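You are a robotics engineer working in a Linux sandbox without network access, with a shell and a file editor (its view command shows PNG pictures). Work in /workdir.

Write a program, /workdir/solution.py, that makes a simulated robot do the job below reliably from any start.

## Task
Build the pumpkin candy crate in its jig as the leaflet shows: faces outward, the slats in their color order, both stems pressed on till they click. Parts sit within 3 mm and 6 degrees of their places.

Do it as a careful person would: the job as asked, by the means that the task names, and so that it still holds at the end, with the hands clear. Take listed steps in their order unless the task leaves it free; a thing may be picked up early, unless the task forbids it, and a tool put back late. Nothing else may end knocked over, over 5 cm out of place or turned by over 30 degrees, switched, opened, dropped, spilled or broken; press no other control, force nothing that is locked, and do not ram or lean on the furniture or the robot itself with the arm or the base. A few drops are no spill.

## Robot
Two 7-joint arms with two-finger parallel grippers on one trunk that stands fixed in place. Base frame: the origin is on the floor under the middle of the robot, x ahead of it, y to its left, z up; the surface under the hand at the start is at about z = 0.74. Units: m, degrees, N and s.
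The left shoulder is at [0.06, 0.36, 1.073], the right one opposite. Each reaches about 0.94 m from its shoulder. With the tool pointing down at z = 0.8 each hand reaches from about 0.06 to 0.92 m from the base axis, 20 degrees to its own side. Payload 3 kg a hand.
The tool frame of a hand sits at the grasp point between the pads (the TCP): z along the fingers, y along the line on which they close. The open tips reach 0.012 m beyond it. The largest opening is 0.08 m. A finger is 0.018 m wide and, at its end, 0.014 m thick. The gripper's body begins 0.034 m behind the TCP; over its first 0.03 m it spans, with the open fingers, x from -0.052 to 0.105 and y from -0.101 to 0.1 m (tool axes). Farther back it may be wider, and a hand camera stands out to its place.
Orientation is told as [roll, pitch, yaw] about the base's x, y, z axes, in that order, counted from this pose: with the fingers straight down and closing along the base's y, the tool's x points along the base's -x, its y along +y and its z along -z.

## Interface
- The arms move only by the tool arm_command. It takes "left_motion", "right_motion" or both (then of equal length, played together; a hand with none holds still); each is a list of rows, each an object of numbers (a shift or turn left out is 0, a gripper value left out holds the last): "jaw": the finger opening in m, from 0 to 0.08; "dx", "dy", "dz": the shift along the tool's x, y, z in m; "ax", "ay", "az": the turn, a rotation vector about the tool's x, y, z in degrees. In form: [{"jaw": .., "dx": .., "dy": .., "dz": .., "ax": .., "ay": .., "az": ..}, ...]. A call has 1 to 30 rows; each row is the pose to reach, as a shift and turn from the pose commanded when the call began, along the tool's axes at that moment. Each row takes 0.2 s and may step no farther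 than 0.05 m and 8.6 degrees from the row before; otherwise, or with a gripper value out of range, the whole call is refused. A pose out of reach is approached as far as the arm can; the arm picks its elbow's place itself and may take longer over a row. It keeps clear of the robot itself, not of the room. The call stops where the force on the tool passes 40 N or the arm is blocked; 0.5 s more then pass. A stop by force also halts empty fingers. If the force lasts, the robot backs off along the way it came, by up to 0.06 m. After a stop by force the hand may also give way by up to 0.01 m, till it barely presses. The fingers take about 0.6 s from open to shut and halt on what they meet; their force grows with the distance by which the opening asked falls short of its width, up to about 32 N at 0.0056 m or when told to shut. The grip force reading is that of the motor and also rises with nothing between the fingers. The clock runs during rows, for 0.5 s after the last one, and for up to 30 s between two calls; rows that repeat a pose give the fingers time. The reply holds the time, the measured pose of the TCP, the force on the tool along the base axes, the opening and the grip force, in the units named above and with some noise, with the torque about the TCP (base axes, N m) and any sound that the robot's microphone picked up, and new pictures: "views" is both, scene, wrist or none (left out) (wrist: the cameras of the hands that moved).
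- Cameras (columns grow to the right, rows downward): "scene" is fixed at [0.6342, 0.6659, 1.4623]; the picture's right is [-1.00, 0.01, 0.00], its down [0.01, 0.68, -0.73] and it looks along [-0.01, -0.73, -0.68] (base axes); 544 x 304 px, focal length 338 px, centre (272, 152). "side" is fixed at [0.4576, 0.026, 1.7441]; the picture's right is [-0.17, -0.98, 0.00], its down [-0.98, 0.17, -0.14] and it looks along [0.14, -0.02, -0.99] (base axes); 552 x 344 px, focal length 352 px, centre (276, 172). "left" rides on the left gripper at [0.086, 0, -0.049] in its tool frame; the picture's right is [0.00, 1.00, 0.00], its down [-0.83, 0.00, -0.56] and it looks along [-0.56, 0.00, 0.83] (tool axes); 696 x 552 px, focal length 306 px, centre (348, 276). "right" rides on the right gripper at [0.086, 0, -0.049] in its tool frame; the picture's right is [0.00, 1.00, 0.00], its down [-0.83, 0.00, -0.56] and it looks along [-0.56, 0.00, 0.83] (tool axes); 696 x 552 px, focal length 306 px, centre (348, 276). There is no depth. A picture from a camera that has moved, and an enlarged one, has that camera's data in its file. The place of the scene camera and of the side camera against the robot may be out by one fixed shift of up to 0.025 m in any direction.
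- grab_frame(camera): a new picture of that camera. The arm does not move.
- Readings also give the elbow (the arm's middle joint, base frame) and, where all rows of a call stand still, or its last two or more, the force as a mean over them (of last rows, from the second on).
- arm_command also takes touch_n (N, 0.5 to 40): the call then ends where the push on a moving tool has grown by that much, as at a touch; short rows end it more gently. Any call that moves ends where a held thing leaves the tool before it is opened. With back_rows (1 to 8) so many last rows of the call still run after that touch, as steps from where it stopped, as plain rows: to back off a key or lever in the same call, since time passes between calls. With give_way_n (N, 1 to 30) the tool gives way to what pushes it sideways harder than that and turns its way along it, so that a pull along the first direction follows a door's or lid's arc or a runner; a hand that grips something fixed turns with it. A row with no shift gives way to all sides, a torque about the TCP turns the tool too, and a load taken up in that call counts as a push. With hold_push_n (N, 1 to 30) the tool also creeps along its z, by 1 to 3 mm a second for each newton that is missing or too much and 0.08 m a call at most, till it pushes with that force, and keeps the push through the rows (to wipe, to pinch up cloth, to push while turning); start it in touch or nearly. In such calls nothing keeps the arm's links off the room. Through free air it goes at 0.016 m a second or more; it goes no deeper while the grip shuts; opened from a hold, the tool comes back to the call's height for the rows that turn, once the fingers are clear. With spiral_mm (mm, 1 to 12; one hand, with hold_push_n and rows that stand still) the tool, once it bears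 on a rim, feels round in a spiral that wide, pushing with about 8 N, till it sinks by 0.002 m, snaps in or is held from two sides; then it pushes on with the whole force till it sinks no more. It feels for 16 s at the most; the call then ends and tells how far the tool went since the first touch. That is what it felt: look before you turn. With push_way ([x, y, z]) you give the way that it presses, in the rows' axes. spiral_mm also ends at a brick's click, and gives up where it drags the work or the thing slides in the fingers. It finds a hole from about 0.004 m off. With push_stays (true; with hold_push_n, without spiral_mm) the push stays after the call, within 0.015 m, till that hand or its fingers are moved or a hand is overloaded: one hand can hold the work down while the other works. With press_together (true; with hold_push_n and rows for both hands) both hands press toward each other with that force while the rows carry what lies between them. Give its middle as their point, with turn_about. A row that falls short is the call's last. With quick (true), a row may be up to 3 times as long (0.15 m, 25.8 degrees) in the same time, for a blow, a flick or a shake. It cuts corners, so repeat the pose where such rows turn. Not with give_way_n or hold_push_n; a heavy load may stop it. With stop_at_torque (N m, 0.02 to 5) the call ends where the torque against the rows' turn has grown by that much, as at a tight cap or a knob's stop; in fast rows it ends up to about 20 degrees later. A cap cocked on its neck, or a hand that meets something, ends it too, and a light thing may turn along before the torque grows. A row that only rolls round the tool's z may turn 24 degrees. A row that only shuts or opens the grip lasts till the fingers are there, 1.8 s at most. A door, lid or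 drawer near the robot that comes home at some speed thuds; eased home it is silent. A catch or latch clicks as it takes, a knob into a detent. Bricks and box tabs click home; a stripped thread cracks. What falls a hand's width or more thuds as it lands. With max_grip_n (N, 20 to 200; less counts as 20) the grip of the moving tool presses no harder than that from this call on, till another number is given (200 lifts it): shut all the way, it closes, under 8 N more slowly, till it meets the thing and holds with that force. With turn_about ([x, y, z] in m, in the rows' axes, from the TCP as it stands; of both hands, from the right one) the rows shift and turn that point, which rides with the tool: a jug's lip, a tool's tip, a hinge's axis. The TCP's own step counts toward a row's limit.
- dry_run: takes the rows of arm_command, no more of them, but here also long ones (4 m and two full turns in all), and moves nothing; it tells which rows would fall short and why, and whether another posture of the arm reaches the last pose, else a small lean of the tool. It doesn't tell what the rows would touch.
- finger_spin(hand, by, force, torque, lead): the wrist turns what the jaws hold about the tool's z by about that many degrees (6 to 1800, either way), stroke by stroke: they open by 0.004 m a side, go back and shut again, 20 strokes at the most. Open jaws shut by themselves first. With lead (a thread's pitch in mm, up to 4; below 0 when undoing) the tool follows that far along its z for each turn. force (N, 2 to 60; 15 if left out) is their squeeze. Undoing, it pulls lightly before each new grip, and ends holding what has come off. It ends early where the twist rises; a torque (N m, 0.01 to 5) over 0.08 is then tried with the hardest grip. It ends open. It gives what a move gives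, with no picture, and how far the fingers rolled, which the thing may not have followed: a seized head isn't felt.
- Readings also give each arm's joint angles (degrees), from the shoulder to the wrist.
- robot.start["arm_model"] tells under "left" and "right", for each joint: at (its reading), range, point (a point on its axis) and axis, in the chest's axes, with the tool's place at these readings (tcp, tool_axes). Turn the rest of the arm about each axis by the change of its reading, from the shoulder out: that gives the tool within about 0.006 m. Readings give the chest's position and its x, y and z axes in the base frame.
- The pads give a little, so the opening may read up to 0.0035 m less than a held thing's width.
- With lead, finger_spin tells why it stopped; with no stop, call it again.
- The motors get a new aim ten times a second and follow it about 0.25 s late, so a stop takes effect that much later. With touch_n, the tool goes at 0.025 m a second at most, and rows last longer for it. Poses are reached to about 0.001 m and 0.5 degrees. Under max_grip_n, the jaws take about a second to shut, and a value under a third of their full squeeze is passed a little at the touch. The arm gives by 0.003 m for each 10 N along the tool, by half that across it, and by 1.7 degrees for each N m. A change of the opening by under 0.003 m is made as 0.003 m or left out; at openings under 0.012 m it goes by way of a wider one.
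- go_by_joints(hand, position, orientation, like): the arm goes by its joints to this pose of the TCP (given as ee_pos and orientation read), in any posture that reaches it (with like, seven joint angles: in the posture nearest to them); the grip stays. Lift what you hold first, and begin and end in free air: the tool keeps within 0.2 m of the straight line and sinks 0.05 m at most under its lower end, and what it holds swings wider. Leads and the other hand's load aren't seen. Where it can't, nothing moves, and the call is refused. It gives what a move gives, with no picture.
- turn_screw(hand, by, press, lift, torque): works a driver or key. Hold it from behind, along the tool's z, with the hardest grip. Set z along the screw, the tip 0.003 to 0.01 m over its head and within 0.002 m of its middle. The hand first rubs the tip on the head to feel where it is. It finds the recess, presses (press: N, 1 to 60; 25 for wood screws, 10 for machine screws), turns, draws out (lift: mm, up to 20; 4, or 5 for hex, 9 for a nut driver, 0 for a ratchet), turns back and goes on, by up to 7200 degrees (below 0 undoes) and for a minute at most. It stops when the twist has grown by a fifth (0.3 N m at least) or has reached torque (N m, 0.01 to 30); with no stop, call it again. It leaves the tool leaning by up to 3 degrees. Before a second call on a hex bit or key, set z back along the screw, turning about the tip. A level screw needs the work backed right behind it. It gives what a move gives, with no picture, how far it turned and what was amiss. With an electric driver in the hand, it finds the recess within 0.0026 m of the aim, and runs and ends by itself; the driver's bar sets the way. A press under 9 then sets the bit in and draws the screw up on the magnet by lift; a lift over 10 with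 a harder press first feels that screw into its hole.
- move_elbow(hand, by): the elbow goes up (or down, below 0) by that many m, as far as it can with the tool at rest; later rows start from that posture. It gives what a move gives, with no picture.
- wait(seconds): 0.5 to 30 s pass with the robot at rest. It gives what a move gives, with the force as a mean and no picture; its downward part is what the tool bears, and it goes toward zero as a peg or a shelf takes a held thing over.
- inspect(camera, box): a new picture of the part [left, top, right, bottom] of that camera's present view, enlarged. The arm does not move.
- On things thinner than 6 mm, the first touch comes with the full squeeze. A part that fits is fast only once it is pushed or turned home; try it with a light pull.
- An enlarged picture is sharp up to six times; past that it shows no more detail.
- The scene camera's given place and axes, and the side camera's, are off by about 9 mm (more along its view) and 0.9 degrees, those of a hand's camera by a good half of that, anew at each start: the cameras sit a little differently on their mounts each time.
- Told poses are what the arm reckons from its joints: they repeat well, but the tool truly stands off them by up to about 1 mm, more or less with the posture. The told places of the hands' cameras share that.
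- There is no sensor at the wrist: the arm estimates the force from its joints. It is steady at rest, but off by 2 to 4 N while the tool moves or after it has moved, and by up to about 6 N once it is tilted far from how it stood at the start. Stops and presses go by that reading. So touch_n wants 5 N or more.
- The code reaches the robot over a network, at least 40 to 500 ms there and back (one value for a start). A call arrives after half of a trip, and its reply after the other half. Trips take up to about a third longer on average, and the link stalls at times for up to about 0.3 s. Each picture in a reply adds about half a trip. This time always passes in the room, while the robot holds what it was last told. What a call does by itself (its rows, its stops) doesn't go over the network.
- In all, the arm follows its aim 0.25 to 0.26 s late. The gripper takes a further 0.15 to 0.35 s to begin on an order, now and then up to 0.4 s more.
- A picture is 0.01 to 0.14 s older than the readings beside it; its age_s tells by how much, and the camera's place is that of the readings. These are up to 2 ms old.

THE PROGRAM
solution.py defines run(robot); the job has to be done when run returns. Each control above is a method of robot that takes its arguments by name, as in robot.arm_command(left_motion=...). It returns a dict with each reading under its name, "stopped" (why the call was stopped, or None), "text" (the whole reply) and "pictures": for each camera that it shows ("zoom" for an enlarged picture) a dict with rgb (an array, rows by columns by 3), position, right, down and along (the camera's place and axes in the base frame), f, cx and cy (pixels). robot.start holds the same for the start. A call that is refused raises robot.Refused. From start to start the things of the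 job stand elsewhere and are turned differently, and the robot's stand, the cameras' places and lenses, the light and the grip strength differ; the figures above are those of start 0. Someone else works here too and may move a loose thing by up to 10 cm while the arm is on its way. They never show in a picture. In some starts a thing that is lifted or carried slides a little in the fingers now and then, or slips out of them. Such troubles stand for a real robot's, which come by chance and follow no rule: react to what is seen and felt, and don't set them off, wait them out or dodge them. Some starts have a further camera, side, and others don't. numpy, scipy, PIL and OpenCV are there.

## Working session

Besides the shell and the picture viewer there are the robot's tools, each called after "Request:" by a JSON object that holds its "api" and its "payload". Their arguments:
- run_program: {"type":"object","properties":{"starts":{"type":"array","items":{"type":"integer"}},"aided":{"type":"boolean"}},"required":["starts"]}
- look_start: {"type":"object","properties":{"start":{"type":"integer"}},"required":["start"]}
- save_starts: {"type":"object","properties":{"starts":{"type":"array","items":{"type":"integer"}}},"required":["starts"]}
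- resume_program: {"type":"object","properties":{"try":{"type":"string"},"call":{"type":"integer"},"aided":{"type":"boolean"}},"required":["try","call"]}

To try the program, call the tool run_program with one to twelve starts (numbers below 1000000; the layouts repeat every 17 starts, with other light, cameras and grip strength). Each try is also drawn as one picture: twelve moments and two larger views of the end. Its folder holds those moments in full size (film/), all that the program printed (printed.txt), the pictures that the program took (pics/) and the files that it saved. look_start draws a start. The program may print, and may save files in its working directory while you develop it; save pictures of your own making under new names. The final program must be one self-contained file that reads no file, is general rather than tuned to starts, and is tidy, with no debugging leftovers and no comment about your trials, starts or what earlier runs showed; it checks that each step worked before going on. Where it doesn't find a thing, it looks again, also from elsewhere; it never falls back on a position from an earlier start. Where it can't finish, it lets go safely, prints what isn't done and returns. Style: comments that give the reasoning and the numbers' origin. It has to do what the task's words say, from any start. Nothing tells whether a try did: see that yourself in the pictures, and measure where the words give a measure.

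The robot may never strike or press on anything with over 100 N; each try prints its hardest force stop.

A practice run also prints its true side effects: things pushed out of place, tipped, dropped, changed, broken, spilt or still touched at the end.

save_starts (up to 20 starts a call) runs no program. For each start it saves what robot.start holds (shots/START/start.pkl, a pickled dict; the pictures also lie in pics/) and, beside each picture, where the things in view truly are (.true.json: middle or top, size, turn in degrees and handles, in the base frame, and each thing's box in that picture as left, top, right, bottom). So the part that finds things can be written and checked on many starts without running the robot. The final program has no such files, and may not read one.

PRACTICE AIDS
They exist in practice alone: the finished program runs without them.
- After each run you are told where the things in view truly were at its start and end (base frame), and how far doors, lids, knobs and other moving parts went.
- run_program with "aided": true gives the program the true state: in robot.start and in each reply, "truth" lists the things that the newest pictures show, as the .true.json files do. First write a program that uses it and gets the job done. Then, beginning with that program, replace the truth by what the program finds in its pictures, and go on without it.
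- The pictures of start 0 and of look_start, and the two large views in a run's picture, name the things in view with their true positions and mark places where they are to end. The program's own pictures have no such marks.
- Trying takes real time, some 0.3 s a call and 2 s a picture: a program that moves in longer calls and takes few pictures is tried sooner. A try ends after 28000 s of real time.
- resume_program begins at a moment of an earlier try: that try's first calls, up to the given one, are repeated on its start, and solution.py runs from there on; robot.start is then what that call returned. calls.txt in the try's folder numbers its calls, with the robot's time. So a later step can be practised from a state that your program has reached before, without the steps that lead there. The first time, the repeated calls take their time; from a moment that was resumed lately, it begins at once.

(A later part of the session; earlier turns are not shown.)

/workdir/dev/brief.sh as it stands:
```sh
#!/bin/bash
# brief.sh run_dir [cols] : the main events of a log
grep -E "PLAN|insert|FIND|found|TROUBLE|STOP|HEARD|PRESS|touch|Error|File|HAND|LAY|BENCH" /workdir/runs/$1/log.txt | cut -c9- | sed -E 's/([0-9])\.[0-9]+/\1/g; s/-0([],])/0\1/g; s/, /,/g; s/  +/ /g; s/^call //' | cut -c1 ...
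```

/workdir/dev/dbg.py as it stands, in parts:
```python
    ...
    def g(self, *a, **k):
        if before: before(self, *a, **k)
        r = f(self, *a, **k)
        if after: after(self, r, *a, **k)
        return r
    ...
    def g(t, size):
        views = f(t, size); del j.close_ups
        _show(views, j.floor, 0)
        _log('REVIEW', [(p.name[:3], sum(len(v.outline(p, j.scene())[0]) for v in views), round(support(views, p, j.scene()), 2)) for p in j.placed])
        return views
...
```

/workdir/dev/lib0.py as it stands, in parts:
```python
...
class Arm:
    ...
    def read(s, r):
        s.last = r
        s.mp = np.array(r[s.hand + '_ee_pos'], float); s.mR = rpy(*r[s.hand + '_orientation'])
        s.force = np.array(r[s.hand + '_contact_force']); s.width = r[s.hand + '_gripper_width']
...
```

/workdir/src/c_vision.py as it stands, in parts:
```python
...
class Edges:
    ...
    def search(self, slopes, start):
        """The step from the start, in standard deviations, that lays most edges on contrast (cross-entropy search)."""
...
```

Request:
{"api": "run_program", "payload": {"starts": [60,61,62,63,64,65,66,67,68,69,70,71]}}

```text
start 60: the program ran to its end; ended at 1569 s after 721 calls; force stops 0; side effects: none; picture: runs/029_start60/film.png
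truly, at the start (base frame, m): pumpkin end middle [0.766, -0.13, 0.815], turned 90.0 degrees; crate divider middle [0.606, -0.13, 0.794], turned -90.0 degrees; pumpkin end middle [0.766, -0.215, 0.815], turned -90.0 degrees; crate divider middle [0.606, -0.215, 0.794], turned -90.0 degrees; black crate slat middle [0.66, 0.295, 0.765], turned -90.0 degrees; black crate slat middle [0.786, 0.295, 0.765], turned -90.0 degrees; green crate slat middle [0.576, 0.295, 0.765], turned -90.0 degrees; green crate slat middle [0.702, 0.295, 0.765], turned -90.0 degrees; purple crate slat middle [0.618, 0.295, 0.765], turned -90.0 degrees; purple crate slat middle [0.744, 0.295, 0.765], turned -90.0 degrees; dowel handle middle [0.595, 0.06, 0.765], turned -90.0 degrees; pumpkin stem middle [0.596, 0.182, 0.772], turned -90.0 degrees; pumpkin stem middle [0.645, -0.055, 0.76], turned 164.0 degrees; pumpkin lid middle [0.786, -0.365, 0.777], turned -90.0 degrees; crate assembly board middle [0.701, 0.06, 0.753], turned -90.0 degrees; plywood bat middle [0.858, -0.365, 0.776], turned -90.0 degrees
truly, at the end (base frame, m): pumpkin end middle [0.752, 0.143, 0.817], turned 90.0 degrees; crate divider middle [0.752, 0.085, 0.796], turned -90.0 degrees; pumpkin end middle [0.752, -0.021, 0.817], turned -90.0 degrees; crate divider middle [0.751, 0.037, 0.796], turned -90.0 degrees; black crate slat middle [0.704, 0.06, 0.782], turned -90.0 degrees; black crate slat middle [0.8, 0.061, 0.782], turned -90.0 degrees; green crate slat middle [0.704, 0.06, 0.808], turned -90.0 degrees; green crate slat middle [0.799, 0.061, 0.808], turned -90.0 degrees; purple crate slat middle [0.703, 0.06, 0.834], turned -90.0 degrees; purple crate slat middle [0.8, 0.061, 0.834], turned -90.0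 degrees; dowel handle middle [0.752, 0.061, 0.873], turned -90.0 degrees; pumpkin stem middle [0.752, 0.147, 0.89], turned -90.0 degrees; pumpkin stem middle [0.752, -0.026, 0.89], turned 137.0 degrees
placed 13 calls 721 cpu 390 drops 0 + 0 gave up 0 | 467 the fingers did not close on it

start 61: the program ran to its end; ended at 1016 s after 589 calls; force stops 0; side effects: none; picture: runs/029_start61/film.png
truly, at the start (base frame, m): pumpkin end middle [0.766, -0.23, 0.815], turned 90.0 degrees; crate divider middle [0.606, -0.23, 0.794], turned -90.0 degrees; pumpkin end middle [0.766, -0.315, 0.815], turned -90.0 degrees; crate divider middle [0.606, -0.315, 0.794], turned -90.0 degrees; black crate slat middle [0.66, 0.195, 0.765], turned -90.0 degrees; black crate slat middle [0.786, 0.195, 0.765], turned -90.0 degrees; green crate slat middle [0.576, 0.195, 0.765], turned -90.0 degrees; green crate slat middle [0.702, 0.195, 0.765], turned -90.0 degrees; purple crate slat middle [0.618, 0.195, 0.765], turned -90.0 degrees; purple crate slat middle [0.744, 0.195, 0.765], turned -90.0 degrees; dowel handle middle [0.595, -0.04, 0.765], turned -90.0 degrees; pumpkin stem middle [0.596, 0.082, 0.772], turned -90.0 degrees; pumpkin stem middle [0.638, -0.181, 0.76], turned -18.0 degrees; pumpkin lid middle [0.786, -0.465, 0.777], turned -90.0 degrees; crate assembly board middle [0.701, -0.04, 0.753], turned -90.0 degrees; plywood bat middle [0.858, -0.465, 0.776], turned -90.0 degrees
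truly, at the end (base frame, m): pumpkin end middle [0.751, 0.042, 0.817], turned 90.0 degrees; crate divider middle [0.751, -0.016, 0.796], turned -90.0 degrees; pumpkin end middle [0.752, -0.121, 0.817], turned -90.0 degrees; crate divider middle [0.751, -0.064, 0.796], turned -90.0 degrees; black crate slat middle [0.799, -0.039, 0.782], turned -90.0 degrees; black crate slat middle [0.703, -0.04, 0.782], turned -90.0 degrees; green crate slat middle [0.8, -0.039, 0.808], turned -90.0 degrees; green crate slat middle [0.704, -0.04, 0.808], turned -90.0 degrees; purple crate slat middle [0.799, -0.039, 0.834], turned -90.0 degrees; purple crate slat middle [0.703, -0.039, 0.834], turned -90.0 degrees; dowel handle middle [0.752, -0.039, 0.873], turned -90.0 degrees; pumpkin stem middle [0.751, 0.047, 0.89], turned -89.0 degrees; pumpkin stem middle [0.752, -0.126, 0.89], turned -11.0 degrees
placed 13 calls 589 cpu 178 drops 0 + 0 gave up 0 |

start 62: the program ran to its end; ended at 1640 s after 712 calls; force stops 0; side effects: none; picture: runs/029_start62/film.png
truly, at the start (base frame, m): pumpkin end middle [0.766, -0.23, 0.815], turned 90.0 degrees; crate divider middle [0.606, -0.23, 0.794], turned -90.0 degrees; pumpkin end middle [0.766, -0.315, 0.815], turned -90.0 degrees; crate divider middle [0.606, -0.315, 0.794], turned -90.0 degrees; black crate slat middle [0.66, 0.195, 0.765], turned -90.0 degrees; black crate slat middle [0.786, 0.195, 0.765], turned -90.0 degrees; green crate slat middle [0.576, 0.195, 0.765], turned -90.0 degrees; green crate slat middle [0.702, 0.195, 0.765], turned -90.0 degrees; purple crate slat middle [0.618, 0.195, 0.765], turned -90.0 degrees; purple crate slat middle [0.744, 0.195, 0.765], turned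 -90.0 degrees; dowel handle middle [0.595, -0.04, 0.765], turned -90.0 degrees; pumpkin stem middle [0.572, 0.07, 0.76], turned 34.0 degrees; pumpkin stem middle [0.848, -0.177, 0.76], turned 32.0 degrees; crate floor middle [0.751, -0.04, 0.759], turned -90.0 degrees; crate assembly board middle [0.701, -0.04, 0.753], turned -90.0 degrees; pumpkin lid middle [0.786, -0.465, 0.777], turned -90.0 degrees
truly, at the end (base frame, m): pumpkin end middle [0.751, 0.042, 0.817], turned 90.0 degrees; crate divider middle [0.751, -0.016, 0.796], turned -90.0 degrees; pumpkin end middle [0.751, -0.122, 0.817], turned -90.0 degrees; crate divider middle [0.751, -0.064, 0.796], turned -89.0 degrees; black crate slat middle [0.799, -0.04, 0.782], turned -90.0 degrees; black crate slat middle [0.703, -0.04, 0.782], turned -90.0 degrees; green crate slat middle [0.799, -0.039, 0.808], turned -90.0 degrees; green crate slat middle [0.703, -0.039, 0.808], turned -90.0 degrees; purple crate slat middle [0.799, -0.04, 0.834], turned -90.0 degrees; purple crate slat middle [0.703, -0.04, 0.834], turned -90.0 degrees; dowel handle middle [0.75, -0.04, 0.873], turned -90.0 degrees; pumpkin stem middle [0.751, 0.047, 0.89], turned 104.0 degrees; pumpkin stem middle [0.751, -0.126, 0.89], turned -45.0 degrees
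placed 13 calls 712 cpu 248 drops 0 + 1 gave up 0 |

start 63: the program ran to its end; ended at 1155 s after 574 calls; force stops 0; side effects: none; picture: runs/029_start63/film.png
truly, at the start (base frame, m): pumpkin end middle [0.766, -0.28, 0.815], turned 90.0 degrees; crate divider middle [0.606, -0.28, 0.794], turned -90.0 degrees; pumpkin end middle [0.766, -0.365, 0.815], turned -90.0 degrees; crate divider middle [0.606, -0.365, 0.794], turned -90.0 degrees; black crate slat middle [0.66, 0.145, 0.765], turned -90.0 degrees; black crate slat middle [0.786, 0.145, 0.765], turned -90.0 degrees; green crate slat middle [0.576, 0.145, 0.765], turned -90.0 degrees; green crate slat middle [0.702, 0.145, 0.765], turned -90.0 degrees; purple crate slat middle [0.618, 0.145, 0.765], turned -90.0 degrees; purple crate slat middle [0.744, 0.145, 0.765], turned -90.0 degrees; dowel handle middle [0.595, -0.09, 0.765], turned -90.0 degrees; pumpkin stem middle [0.596, 0.032, 0.772], turned -90.0 degrees; pumpkin stem middle [0.55, -0.217, 0.76], turned -116.0 degrees; crate floor middle [0.751, -0.09, 0.759], turned -90.0 degrees; folded orange t-shirt middle [0.706, 0.395, 0.771], turned -89.0 degrees; crate assembly board middle [0.701, -0.09, 0.753], turned -90.0 degrees
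truly, at the end (base frame, m): pumpkin end middle [0.751, -0.007, 0.817], turned 90.0 degrees; crate divider middle [0.751, -0.066, 0.796], turned -90.0 degrees; pumpkin end middle [0.752, -0.171, 0.817], turned -90.0 degrees; crate divider middle [0.751, -0.114, 0.796], turned -90.0 degrees; black crate slat middle [0.799, -0.089, 0.782], turned -90.0 degrees; black crate slat middle [0.703, -0.09, 0.782], turned -90.0 degrees; green crate slat middle [0.799, -0.09, 0.808], turned -90.0 degrees; green crate slat middle [0.704, -0.089, 0.808], turned -90.0 degrees; purple crate slat middle [0.799, -0.09, 0.834], turned -90.0 degrees; purple crate slat middle [0.704, -0.089, 0.834], turned -90.0 degrees; dowel handle middle [0.752, -0.089, 0.873], turned -90.0 degrees; pumpkin stem middle [0.752, -0.176, 0.89], turned -90.0 degrees; pumpkin stem middle [0.751, -0.003, 0.89], turned 74.0 degrees
placed 13 calls 574 cpu 166 drops 0 + 0 gave up 0 |

start 64: the program ran to its end; ended at 1080 s after 613 calls; force stops 0; side effects: none; picture: runs/029_start64/film.png
truly, at the start (base frame, m): pumpkin end middle [0.766, -0.28, 0.815], turned 90.0 degrees; crate divider middle [0.606, -0.28, 0.794], turned -90.0 degrees; pumpkin end middle [0.766, -0.365, 0.815], turned -90.0 degrees; crate divider middle [0.606, -0.365, 0.794], turned -90.0 degrees; black crate slat middle [0.66, 0.145, 0.765], turned -90.0 degrees; black crate slat middle [0.786, 0.145, 0.765], turned -90.0 degrees; green crate slat middle [0.576, 0.145, 0.765], turned -90.0 degrees; green crate slat middle [0.702, 0.145, 0.765], turned -90.0 degrees; purple crate slat middle [0.618, 0.145, 0.765], turned -90.0 degrees; purple crate slat middle [0.744, 0.145, 0.765], turned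 -90.0 degrees; dowel handle middle [0.595, -0.09, 0.765], turned -90.0 degrees; pumpkin stem middle [0.596, 0.032, 0.772], turned -90.0 degrees; pumpkin stem middle [0.564, -0.226, 0.76], turned 141.0 degrees; crate assembly board middle [0.701, -0.09, 0.753], turned -90.0 degrees; crate floor middle [0.751, -0.09, 0.759], turned -90.0 degrees; pumpkin lid middle [0.786, -0.515, 0.777], turned -90.0 degrees
truly, at the end (base frame, m): pumpkin end middle [0.752, -0.007, 0.817], turned 90.0 degrees; crate divider middle [0.751, -0.065, 0.796], turned -90.0 degrees; pumpkin end middle [0.752, -0.171, 0.817], turned -90.0 degrees; crate divider middle [0.752, -0.113, 0.796], turned -90.0 degrees; black crate slat middle [0.799, -0.088, 0.782], turned -90.0 degrees; black crate slat middle [0.703, -0.089, 0.782], turned -90.0 degrees; green crate slat middle [0.799, -0.089, 0.808], turned -90.0 degrees; green crate slat middle [0.704, -0.089, 0.808], turned -90.0 degrees; purple crate slat middle [0.799, -0.089, 0.834], turned -90.0 degrees; purple crate slat middle [0.704, -0.089, 0.834], turned -90.0 degrees; dowel handle middle [0.752, -0.088, 0.873], turned -90.0 degrees; pumpkin stem middle [0.752, -0.176, 0.89], turned -91.0 degrees; pumpkin stem middle [0.752, -0.003, 0.89], turned 74.0 degrees
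placed 13 calls 613 cpu 203 drops 0 + 0 gave up 0 |

start 65: the program ran to its end; ended at 1174 s after 662 calls; force stops 0; side effects: none; picture: runs/029_start65/film.png
truly, at the start (base frame, m): pumpkin end middle [0.766, -0.23, 0.815], turned 90.0 degrees; crate divider middle [0.606, -0.23, 0.794], turned -90.0 degrees; pumpkin end middle [0.766, -0.315, 0.815], turned -90.0 degrees; crate divider middle [0.606, -0.315, 0.794], turned -90.0 degrees; black crate slat middle [0.66, 0.195, 0.765], turned -90.0 degrees; black crate slat middle [0.786, 0.195, 0.765], turned -90.0 degrees; green crate slat middle [0.576, 0.195, 0.765], turned -90.0 degrees; green crate slat middle [0.702, 0.195, 0.765], turned -90.0 degrees; purple crate slat middle [0.618, 0.195, 0.765], turned -90.0 degrees; purple crate slat middle [0.744, 0.195, 0.765], turned -90.0 degrees; dowel handle middle [0.595, -0.04, 0.765], turned -90.0 degrees; pumpkin stem middle [0.596, 0.082, 0.772], turned -90.0 degrees; pumpkin stem middle [0.673, -0.367, 0.76], turned 11.0 degrees; crate floor middle [0.751, -0.04, 0.759], turned -90.0 degrees; crate assembly board middle [0.701, -0.04, 0.753], turned -90.0 degrees; pumpkin lid middle [0.786, -0.465, 0.777], turned -90.0 degrees
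truly, at the end (base frame, m): pumpkin end middle [0.752, 0.043, 0.817], turned 90.0 degrees; crate divider middle [0.751, -0.015, 0.796], turned -90.0 degrees; pumpkin end middle [0.751, -0.121, 0.817], turned -90.0 degrees; crate divider middle [0.751, -0.063, 0.796], turned -90.0 degrees; black crate slat middle [0.799, -0.039, 0.782], turned -90.0 degrees; black crate slat middle [0.704, -0.04, 0.782], turned -90.0 degrees; green crate slat middle [0.799, -0.039, 0.808], turned -90.0 degrees; green crate slat middle [0.703, -0.038, 0.808], turned -90.0 degrees; purple crate slat middle [0.799, -0.039, 0.834], turned -90.0 degrees; purple crate slat middle [0.703, -0.039, 0.834], turned -90.0 degrees; dowel handle middle [0.751, -0.039, 0.873], turned -90.0 degrees; pumpkin stem middle [0.751, -0.126, 0.89], turned -88.0 degrees; pumpkin stem middle [0.752, 0.048, 0.89], turned -103.0 degrees
placed 13 calls 662 cpu 226 drops 0 + 0 gave up 0 | 537 the fingers did not close on it

start 66: the program ran to its end; ended at 1198 s after 568 calls; force stops 0; side effects: none; picture: runs/029_start66/film.png
truly, at the start (base frame, m): pumpkin end middle [0.766, -0.23, 0.815], turned 90.0 degrees; crate divider middle [0.606, -0.23, 0.794], turned -90.0 degrees; pumpkin end middle [0.766, -0.315, 0.815], turned -90.0 degrees; crate divider middle [0.606, -0.315, 0.794], turned -90.0 degrees; black crate slat middle [0.66, 0.195, 0.765], turned -90.0 degrees; black crate slat middle [0.786, 0.195, 0.765], turned -90.0 degrees; green crate slat middle [0.576, 0.195, 0.765], turned -90.0 degrees; green crate slat middle [0.702, 0.195, 0.765], turned -90.0 degrees; purple crate slat middle [0.618, 0.195, 0.765], turned -90.0 degrees; purple crate slat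 middle [0.744, 0.195, 0.765], turned -90.0 degrees; dowel handle middle [0.595, -0.04, 0.765], turned -90.0 degrees; pumpkin stem middle [0.596, 0.082, 0.772], turned -90.0 degrees; pumpkin stem middle [0.619, -0.181, 0.761], turned -38.0 degrees; crate floor middle [0.751, -0.04, 0.759], turned -90.0 degrees; crate assembly board middle [0.701, -0.04, 0.753], turned -90.0 degrees; folded orange t-shirt middle [0.706, 0.446, 0.771], turned -89.0 degrees
truly, at the end (base frame, m): pumpkin end middle [0.75, 0.043, 0.817], turned 90.0 degrees; crate divider middle [0.75, -0.015, 0.796], turned -90.0 degrees; pumpkin end middle [0.751, -0.121, 0.817], turned -90.0 degrees; crate divider middle [0.751, -0.063, 0.796], turned -90.0 degrees; black crate slat middle [0.799, -0.038, 0.782], turned -90.0 degrees; black crate slat middle [0.703, -0.04, 0.782], turned -90.0 degrees; green crate slat middle [0.799, -0.04, 0.808], turned -90.0 degrees; green crate slat middle [0.703, -0.04, 0.808], turned -90.0 degrees; purple crate slat middle [0.799, -0.039, 0.834], turned -90.0 degrees; purple crate slat middle [0.702, -0.039, 0.834], turned -90.0 degrees; dowel handle middle [0.751, -0.039, 0.873], turned -90.0 degrees; pumpkin stem middle [0.75, 0.047, 0.89], turned -90.0 degrees; pumpkin stem middle [0.751, -0.126, 0.89], turned 15.0 degrees
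placed 13 calls 568 cpu 174 drops 0 + 0 gave up 0 | 502 it is not where it was

start 67: the program ran to its end; ended at 1085 s after 611 calls; force stops 0; side effects: none; picture: runs/029_start67/film.png
truly, at the start (base frame, m): pumpkin end middle [0.766, -0.13, 0.815], turned 90.0 degrees; crate divider middle [0.606, -0.13, 0.794], turned -90.0 degrees; pumpkin end middle [0.766, -0.215, 0.815], turned -90.0 degrees; crate divider middle [0.606, -0.215, 0.794], turned -90.0 degrees; black crate slat middle [0.66, 0.295, 0.765], turned -90.0 degrees; black crate slat middle [0.786, 0.295, 0.765], turned -90.0 degrees; green crate slat middle [0.576, 0.295, 0.765], turned -90.0 degrees; green crate slat middle [0.702, 0.295, 0.765], turned -90.0 degrees; purple crate slat middle [0.618, 0.295, 0.765], turned -90.0 degrees; purple crate slat middle [0.744, 0.295, 0.765], turned -90.0 degrees; dowel handle middle [0.595, 0.06, 0.765], turned -90.0 degrees; pumpkin stem middle [0.596, 0.182, 0.772], turned -90.0 degrees; pumpkin stem middle [0.832, -0.079, 0.76], turned -174.0 degrees; pumpkin lid middle [0.786, -0.365, 0.777], turned -90.0 degrees; folded orange t-shirt middle [0.706, 0.546, 0.771], turned -89.0 degrees; folded orange t-shirt middle [0.716, 0.55, 0.75], turned -91.0 degrees
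truly, at the end (base frame, m): pumpkin end middle [0.751, 0.143, 0.817], turned 90.0 degrees; crate divider middle [0.751, 0.085, 0.796], turned -90.0 degrees; pumpkin end middle [0.751, -0.021, 0.817], turned -90.0 degrees; crate divider middle [0.751, 0.037, 0.796], turned -90.0 degrees; black crate slat middle [0.703, 0.061, 0.782], turned -90.0 degrees; black crate slat middle [0.799, 0.061, 0.782], turned -90.0 degrees; green crate slat middle [0.703, 0.061, 0.808], turned -90.0 degrees; green crate slat middle [0.8, 0.061, 0.808], turned -90.0 degrees; purple crate slat middle [0.703, 0.061, 0.834], turned -90.0 degrees; purple crate slat middle [0.8, 0.061, 0.834], turned -90.0 degrees; dowel handle middle [0.752, 0.061, 0.873], turned -90.0 degrees; pumpkin stem middle [0.751, 0.147, 0.89], turned -90.0 degrees; pumpkin stem middle [0.751, -0.025, 0.89], turned -75.0 degrees
placed 13 calls 611 cpu 192 drops 0 + 0 gave up 0 |

start 68: the program ran to its end; ended at 984 s after 625 calls; force stops 0; side effects: none; picture: runs/029_start68/film.png
truly, at the start (base frame, m): pumpkin end middle [0.766, -0.18, 0.815], turned 90.0 degrees; crate divider middle [0.606, -0.18, 0.794], turned -90.0 degrees; pumpkin end middle [0.766, -0.265, 0.815], turned -90.0 degrees; crate divider middle [0.606, -0.265, 0.794], turned -90.0 degrees; black crate slat middle [0.66, 0.245, 0.765], turned -90.0 degrees; black crate slat middle [0.786, 0.245, 0.765], turned -90.0 degrees; green crate slat middle [0.576, 0.245, 0.765], turned -90.0 degrees; green crate slat middle [0.702, 0.245, 0.765], turned -90.0 degrees; purple crate slat middle [0.618, 0.245, 0.765], turned -90.0 degrees; purple crate slat middle [0.744, 0.245, 0.765], turned -90.0 degrees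; dowel handle middle [0.595, 0.01, 0.765], turned -90.0 degrees; pumpkin stem middle [0.596, 0.132, 0.772], turned -90.0 degrees; pumpkin stem middle [0.631, -0.102, 0.76], turned 105.0 degrees; crate assembly board middle [0.701, 0.01, 0.753], turned -90.0 degrees; pumpkin lid middle [0.786, -0.415, 0.777], turned -90.0 degrees; crate floor middle [0.751, 0.01, 0.759], turned -90.0 degrees
truly, at the end (base frame, m): pumpkin end middle [0.751, 0.093, 0.817], turned 90.0 degrees; crate divider middle [0.751, 0.035, 0.796], turned -90.0 degrees; pumpkin end middle [0.752, -0.071, 0.817], turned -90.0 degrees; crate divider middle [0.751, -0.013, 0.796], turned -90.0 degrees; black crate slat middle [0.704, 0.01, 0.782], turned -90.0 degrees; black crate slat middle [0.799, 0.011, 0.782], turned -90.0 degrees; green crate slat middle [0.704, 0.011, 0.808], turned -90.0 degrees; green crate slat middle [0.8, 0.011, 0.808], turned -90.0 degrees; purple crate slat middle [0.703, 0.01, 0.834], turned -90.0 degrees; purple crate slat middle [0.8, 0.012, 0.834], turned -90.0 degrees; dowel handle middle [0.752, 0.01, 0.873], turned -90.0 degrees; pumpkin stem middle [0.751, 0.097, 0.89], turned -90.0 degrees; pumpkin stem middle [0.752, -0.076, 0.89], turned -45.0 degrees
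placed 13 calls 625 cpu 184 drops 0 + 0 gave up 0 |

start 69: the program ran to its end; ended at 1456 s after 739 calls; force stops 0; side effects: none; picture: runs/029_start69/film.png
truly, at the start (base frame, m): pumpkin end middle [0.766, -0.18, 0.815], turned 90.0 degrees; crate divider middle [0.606, -0.18, 0.794], turned -90.0 degrees; pumpkin end middle [0.766, -0.265, 0.815], turned -90.0 degrees; crate divider middle [0.606, -0.265, 0.794], turned -90.0 degrees; black crate slat middle [0.66, 0.245, 0.765], turned -90.0 degrees; black crate slat middle [0.786, 0.245, 0.765], turned -90.0 degrees; green crate slat middle [0.576, 0.245, 0.765], turned -90.0 degrees; green crate slat middle [0.702, 0.245, 0.765], turned -90.0 degrees; purple crate slat middle [0.618, 0.245, 0.765], turned -90.0 degrees; purple crate slat middle [0.744, 0.245, 0.765], turned -90.0 degrees; dowel handle middle [0.595, 0.01, 0.765], turned -90.0 degrees; pumpkin stem middle [0.596, 0.132, 0.772], turned -90.0 degrees; pumpkin stem middle [0.919, -0.128, 0.751], turned -172.0 degrees; crate floor middle [0.751, 0.01, 0.759], turned -90.0 degrees; crate assembly board middle [0.701, 0.01, 0.753], turned -90.0 degrees; folded orange t-shirt middle [0.706, 0.495, 0.771], turned -89.0 degrees
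truly, at the end (base frame, m): pumpkin end middle [0.751, 0.092, 0.817], turned 90.0 degrees; crate divider middle [0.751, 0.034, 0.796], turned -90.0 degrees; pumpkin end middle [0.751, -0.071, 0.817], turned -90.0 degrees; crate divider middle [0.751, -0.013, 0.796], turned -90.0 degrees; black crate slat middle [0.704, 0.01, 0.782], turned -90.0 degrees; black crate slat middle [0.799, 0.011, 0.782], turned -90.0 degrees; green crate slat middle [0.704, 0.011, 0.808], turned -90.0 degrees; green crate slat middle [0.799, 0.011, 0.808], turned -90.0 degrees; purple crate slat middle [0.703, 0.01, 0.834], turned -90.0 degrees; purple crate slat middle [0.799, 0.011, 0.834], turned -90.0 degrees; dowel handle middle [0.752, 0.01, 0.873], turned -90.0 degrees; pumpkin stem middle [0.751, -0.076, 0.89], turned -106.0 degrees; pumpkin stem middle [0.751, 0.097, 0.89], turned 10.0 degrees
placed 13 calls 739 cpu 256 drops 0 + 1 gave up 0 |

start 70: the program ran to its end; ended at 1070 s after 613 calls; force stops 0; side effects: none; picture: runs/029_start70/film.png
truly, at the start (base frame, m): pumpkin end middle [0.766, -0.13, 0.815], turned 90.0 degrees; crate divider middle [0.606, -0.13, 0.794], turned -90.0 degrees; pumpkin end middle [0.766, -0.215, 0.815], turned -90.0 degrees; crate divider middle [0.606, -0.215, 0.794], turned -90.0 degrees; black crate slat middle [0.66, 0.295, 0.765], turned -90.0 degrees; black crate slat middle [0.786, 0.295, 0.765], turned -90.0 degrees; green crate slat middle [0.576, 0.295, 0.765], turned -90.0 degrees; green crate slat middle [0.702, 0.295, 0.765], turned -90.0 degrees; purple crate slat middle [0.618, 0.295, 0.765], turned -90.0 degrees; purple crate slat middle [0.744, 0.295, 0.765], turned -90.0 degrees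; dowel handle middle [0.595, 0.06, 0.765], turned -90.0 degrees; pumpkin stem middle [0.596, 0.182, 0.772], turned -90.0 degrees; pumpkin stem middle [0.643, -0.074, 0.76], turned 159.0 degrees; pumpkin lid middle [0.786, -0.365, 0.777], turned -90.0 degrees; crate assembly board middle [0.701, 0.06, 0.753], turned -90.0 degrees; plywood bat middle [0.858, -0.365, 0.776], turned -90.0 degrees
truly, at the end (base frame, m): pumpkin end middle [0.751, 0.143, 0.817], turned 90.0 degrees; crate divider middle [0.751, 0.085, 0.796], turned -90.0 degrees; pumpkin end middle [0.751, -0.021, 0.817], turned -90.0 degrees; crate divider middle [0.751, 0.037, 0.796], turned -90.0 degrees; black crate slat middle [0.703, 0.06, 0.782], turned -90.0 degrees; black crate slat middle [0.799, 0.062, 0.782], turned -90.0 degrees; green crate slat middle [0.703, 0.061, 0.808], turned -90.0 degrees; green crate slat middle [0.799, 0.061, 0.808], turned -90.0 degrees; purple crate slat middle [0.703, 0.061, 0.834], turned -90.0 degrees; purple crate slat middle [0.799, 0.061, 0.834], turned -90.0 degrees; dowel handle middle [0.751, 0.061, 0.873], turned -90.0 degrees; pumpkin stem middle [0.751, 0.147, 0.89], turned -90.0 degrees; pumpkin stem middle [0.751, -0.026, 0.89], turned -104.0 degrees
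placed 13 calls 613 cpu 200 drops 0 + 0 gave up 0 |

start 71: the program ran to its end; ended at 1230 s after 666 calls; force stops 0; side effects: none; picture: runs/029_start71/film.png
truly, at the start (base frame, m): pumpkin end middle [0.766, -0.18, 0.815], turned 90.0 degrees; crate divider middle [0.606, -0.18, 0.794], turned -90.0 degrees; pumpkin end middle [0.766, -0.265, 0.815], turned -90.0 degrees; crate divider middle [0.606, -0.265, 0.794], turned -90.0 degrees; black crate slat middle [0.66, 0.245, 0.765], turned -90.0 degrees; black crate slat middle [0.786, 0.245, 0.765], turned -90.0 degrees; green crate slat middle [0.576, 0.245, 0.765], turned -90.0 degrees; green crate slat middle [0.702, 0.245, 0.765], turned -90.0 degrees; purple crate slat middle [0.618, 0.245, 0.765], turned -90.0 degrees; purple crate slat middle [0.744, 0.245, 0.765], turned -90.0 degrees; dowel handle middle [0.595, 0.01, 0.765], turned -90.0 degrees; pumpkin stem middle [0.66, -0.048, 0.76], turned 100.0 degrees; pumpkin stem middle [0.596, -0.112, 0.772], turned -90.0 degrees; crate assembly board middle [0.701, 0.01, 0.753], turned -90.0 degrees; crate floor middle [0.751, 0.01, 0.759], turned -90.0 degrees; pumpkin lid middle [0.786, -0.415, 0.777], turned -90.0 degrees
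truly, at the end (base frame, m): pumpkin end middle [0.751, 0.093, 0.817], turned 90.0 degrees; crate divider middle [0.751, 0.035, 0.796], turned -90.0 degrees; pumpkin end middle [0.752, -0.071, 0.817], turned -90.0 degrees; crate divider middle [0.752, -0.013, 0.796], turned -90.0 degrees; black crate slat middle [0.703, 0.011, 0.782], turned -90.0 degrees; black crate slat middle [0.799, 0.011, 0.782], turned -90.0 degrees; green crate slat middle [0.703, 0.011, 0.808], turned -90.0 degrees; green crate slat middle [0.8, 0.01, 0.808], turned -90.0 degrees; purple crate slat middle [0.703, 0.011, 0.834], turned -90.0 degrees; purple crate slat middle [0.8, 0.011, 0.834], turned -90.0 degrees; dowel handle middle [0.752, 0.011, 0.873], turned -90.0 degrees; pumpkin stem middle [0.751, 0.097, 0.89], turned 120.0 degrees; pumpkin stem middle [0.752, -0.075, 0.89], turned -89.0 degrees
placed 13 calls 666 cpu 215 drops 0 + 1 gave up 0 |
```

```bash
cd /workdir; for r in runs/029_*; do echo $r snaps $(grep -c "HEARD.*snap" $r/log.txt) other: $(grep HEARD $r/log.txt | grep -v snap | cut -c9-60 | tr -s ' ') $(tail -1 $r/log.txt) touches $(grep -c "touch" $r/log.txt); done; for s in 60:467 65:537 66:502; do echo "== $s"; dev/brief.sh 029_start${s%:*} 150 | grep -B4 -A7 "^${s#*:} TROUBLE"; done
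```

```text
runs/029_start60 snaps 2 other: The crate is built. touches 2
runs/029_start61 snaps 2 other: The crate is built. touches 2
runs/029_start62 snaps 2 other: HEARD thud The crate is built. touches 2
runs/029_start63 snaps 2 other: The crate is built. touches 3
runs/029_start64 snaps 2 other: The crate is built. touches 3
runs/029_start65 snaps 2 other: The crate is built. touches 5
runs/029_start66 snaps 2 other: The crate is built. touches 3
runs/029_start67 snaps 2 other: The crate is built. touches 3
runs/029_start68 snaps 2 other: The crate is built. touches 3
runs/029_start69 snaps 2 other: The crate is built. touches 2
runs/029_start70 snaps 2 other: The crate is built. touches 6
runs/029_start71 snaps 2 other: The crate is built. touches 6
== 60:467
404 insert divider right cost 7 drop 8 w 6 grip [-22,0,73,0,-10,0] from [-167,-275,95,0,-10,0] to [-22,-24,81,0,-10,0] slack 299 58
426 PLAN dowel left cost 1 drop 0 w 12 grip [0,0,1,0,0,180] from [-156,0,-3,0,0,-90] to [0,0,105,0,0,-90] slack 184 53
433 insert dowel left cost 0 drop 0 w 12 grip [0,0,1,0,0,180] from [-155,0,23,0,0,-90] to [0,0,105,0,0,-89] slack 188 53
460 PLAN stem right cost 16 drop 0 w 38 grip [-9,0,8,104,22,-84] from [-107,-114,0,0,0,0] to [-189,84,0,0,0,66] slack 140 88
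467 TROUBLE the fingers did not close on it
470 FIND stem
 found [-64,-115,-6,180,76,10] axis [-0 -0 0]
509 PLAN PUSH right [-32,-123,10,0,-30,100] [-19,-4,0]
513 FIND stem
 found [-65,-113,-6,180,76,8] axis [-0 -0 0]
555 PLAN PUSH right [-36,-127,9,0,-30,90] [-29,0,0]
559 FIND stem
== 65:537
520 PRESS
 HEARD snap
 touch right [ 1 -0 1. ]
529 PLAN stem left cost 20 drop 3 w 25 grip [-6,0,17,0,-58,0] from [-120,76,-4,0,45,-167] to [0,92,132,0,-57,-89] slack 206 99
537 TROUBLE the fingers did not close on it
541 FIND stem
 found [-89,83,-6,180,76,12] axis [-0 -0 0]
560 PLAN stem right cost 8 drop 0 w 26 grip [-9,-2,8,22,-56,-16] from [-100,82,0,0,45,180] to [-112,82,0,0,44,167] slack 160 156
573 LAY [-112,81,60,0,44,167]
573 FIND stem
 found [-102,79,-6,180,76,-3] axis [-0 0 0]
592 PLAN stem left cost 25 drop 1 w 25 grip [-6,0,17,0,66,180] from [-120,80,-4,0,-37,-3] to [-3,81,131,0,66,-119] slack 215 38
== 66:502
 touch left [-0 1 1]
 HEARD snap
 touch left [1 0 3]
500 PLAN stem right cost 15 drop 0 w 33 grip [-9,0,8,-125,37,55] from [-132,-143,1,0,15,90] to [-190,85,0,-2,18,-13] slack 194 106
502 TROUBLE it is not where it was
505 FIND stem
 found [-112,-121,-6,180,76,101] axis [ 0 -0 0]
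521 PLAN stem right cost 27 drop 1 w 25 grip [-6,0,17,0,-66,0] from [-109,-138,-4,0,37,-78] to [-4,-83,130,0,-65,-28] slack 180 170
529 insert stem right cost 12 drop 1 w 25 grip [-6,0,17,0,-66,0] from [-109,-138,20,0,37,-78] to [-5,-83,130,0,-65,-29] slack 185 170
550 PRESS
 HEARD snap
 touch right [ 0 -0 0]
```

View /workdir/runs/029_start69/film.png

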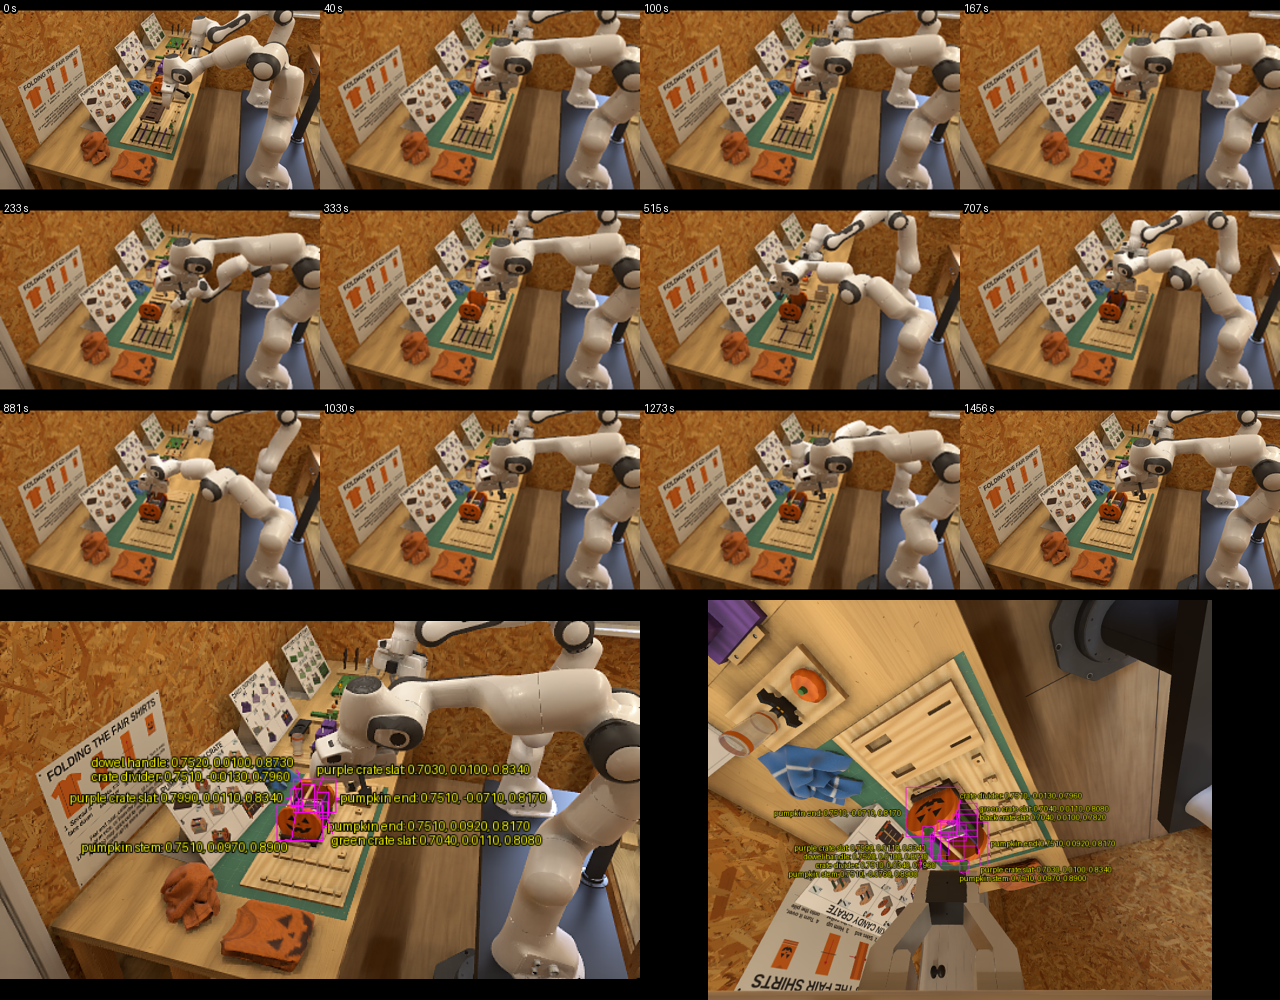

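```bash
cd /workdir && cat > dev/stemgrips.py <<'EOF'
import glob,re,collections,sys
c=collections.defaultdict(lambda:[0,0]); fails=[]
for r in sorted(glob.glob('runs/0[23][0-9]_*/log.txt')):
    if int(r[5:8])<int(sys.argv[1]): continue
    L=open(r).read().splitlines()
    for i,l in enumerate(L):
        m=re.search(r'PLAN stem (\w+) cost (\S+) drop \S+ w (\d+) grip (\[.*?\]) from (\[.*?\])',l)
        if not m: continue
        w=int(m.group(3)); g=eval(m.group(4)); f=eval(m.group(5))
        res='ok'; touch=False
        for k in L[i+1:i+60]:
            if 'touch' in k: touch=True
            if 'TROUBLE' in k:
                res='close' if 'did not close' in k else 'ok' if 'slipped' in k else 'skip'; break
            if re.search('PLAN|insert|LAY',k): break
        if res=='skip': continue
        key=('stand' if w==23 else f'upright{round(abs(g[4]))}' if w==25 and abs(g[1])<.1 and abs(g[3])<.1 else 'w26-28' if w<=28 else 'w29-34' if w<=34 else 'w35+')
        c[key][res!='ok']+=1
        if res!='ok': fails.append((r[5:16],key,touch,g,f))
for k in sorted(c): print(k,c[k])
for f in fails: print(*f)
EOF
python3 dev/stemgrips.py 25; grep -l Refused runs/02*/log.txt | wc -l; grep -h -E "^[A-Za-z]*Error" runs/02*/log.txt | sort | uniq -c
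```

```text
stand [40, 0]
upright20 [1, 0]
upright58 [34, 3]
upright66 [3, 0]
w26-28 [25, 0]
w29-34 [19, 1]
w35+ [18, 1]
026_start57 upright58 False [-6.0, 0.0, 17.0, 0.0, -58.0, 0.0] [-24.3, 141.8, -4.4, 0.0, 51.1, 90.0]
026_start57 w29-34 True [-9.2, 1.3, 8.4, -140.1, -36.9, 145.2] [105.4, 136.9, 0.5, 0.0, -30.0, -75.0]
026_start57 upright58 False [-6.0, 0.0, 17.0, 0.0, -58.0, 0.0] [-197.9, -89.8, -4.3, 0.0, 45.6, -174.2]
029_start60 w35+ False [-9.1, 0.4, 8.0, 104.2, 22.9, -84.4] [-107.3, -114.2, 0.2, 0.0, -0.0, -0.0]
029_start65 upright58 False [-6.0, 0.0, 17.0, 0.0, -58.0, 0.0] [-120.1, 76.6, -4.2, -0.0, 45.4, -167.3]
0
```

```bash
cd /workdir && dev/brief.sh 029_start60 150 | sed -n '/^460/,$p'; echo; dev/brief.sh 029_start62 150 | grep -B2 -A9 "slipped" | head -30
```

```text
460 PLAN stem right cost 16 drop 0 w 38 grip [-9,0,8,104,22,-84] from [-107,-114,0,0,0,0] to [-189,84,0,0,0,66] slack 140 88
467 TROUBLE the fingers did not close on it
470 FIND stem
 found [-64,-115,-6,180,76,10] axis [-0 -0 0]
509 PLAN PUSH right [-32,-123,10,0,-30,100] [-19,-4,0]
513 FIND stem
 found [-65,-113,-6,180,76,8] axis [-0 -0 0]
555 PLAN PUSH right [-36,-127,9,0,-30,90] [-29,0,0]
559 FIND stem
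 found [-75,-112,-6,180,76,-10] axis [-0 0 0]
575 PLAN stem left cost 20 drop 0 w 29 grip [-9,1,8,-41,-51,29] from [-86,-112,0,0,45,-165] to [-112,-81,0,0,44,-155] slack 127 149
589 LAY [-112,-82,61,0,44,-154]
589 FIND stem
 found [-103,-82,-6,-180,76,12] axis [-0 -0 0]
607 PLAN stem left cost 22 drop 3 w 26 grip [-9,0,8,0,-58,0] from [-112,-84,1,0,45,-167] to [-8,-81,124,0,-58,-30] slack 168 141
615 insert stem left cost 15 drop 3 w 26 grip [-9,0,8,0,-58,0] from [-113,-84,25,0,45,-168] to [-8,-81,124,0,-58,-30] slack 175 141
647 PRESS
 HEARD snap
 touch right [-0 0 1]
669 PLAN stem left cost 1 drop 1 w 23 grip [0,0,21,0,0,-30] from [-155,122,15,0,0,-30] to [0,86,134,0,0,-29] slack 234 82
676 insert stem left cost 1 drop 1 w 23 grip [0,0,21,0,0,-30] from [-155,122,39,0,0,-29] to [0,86,134,0,0,-29] slack 239 82
700 PRESS
 HEARD snap
 touch left [-0 0 0]

 STOP stopped in row 7 (right hand): the held thing left the tool; the commanded pose is now the measured one
 HEARD thud
605 TROUBLE it slipped from the fingers
609 FIND stem
 found [-154,-72,-6,-180,76,148] axis [ 0 -0 0]
626 PLAN stem right cost 12 drop 0 w 30 grip [-9,-1,8,-133,50,45] from [-146,-79,0,0,15,120] to [-191,-83,0,0,15,1] slack 204 194
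639 LAY [-191,-83,61,0,15,1]
639 FIND stem
 found [-180,-83,-7,180,77,13] axis [-0 -0 0]
657 PLAN stem left cost 23 drop 3 w 26 grip [-9,0,8,0,-58,0] from [-190,-85,0,0,45,-166] to [-9,-81,124,0,-58,-29] slack 148 90
665 insert stem left cost 15 drop 3 w 26 grip [-9,0,8,0,-58,0] from [-190,-85,25,0,44,-166] to [-9,-81,124,0,-58,-29] slack 154 90
694 PRESS
```

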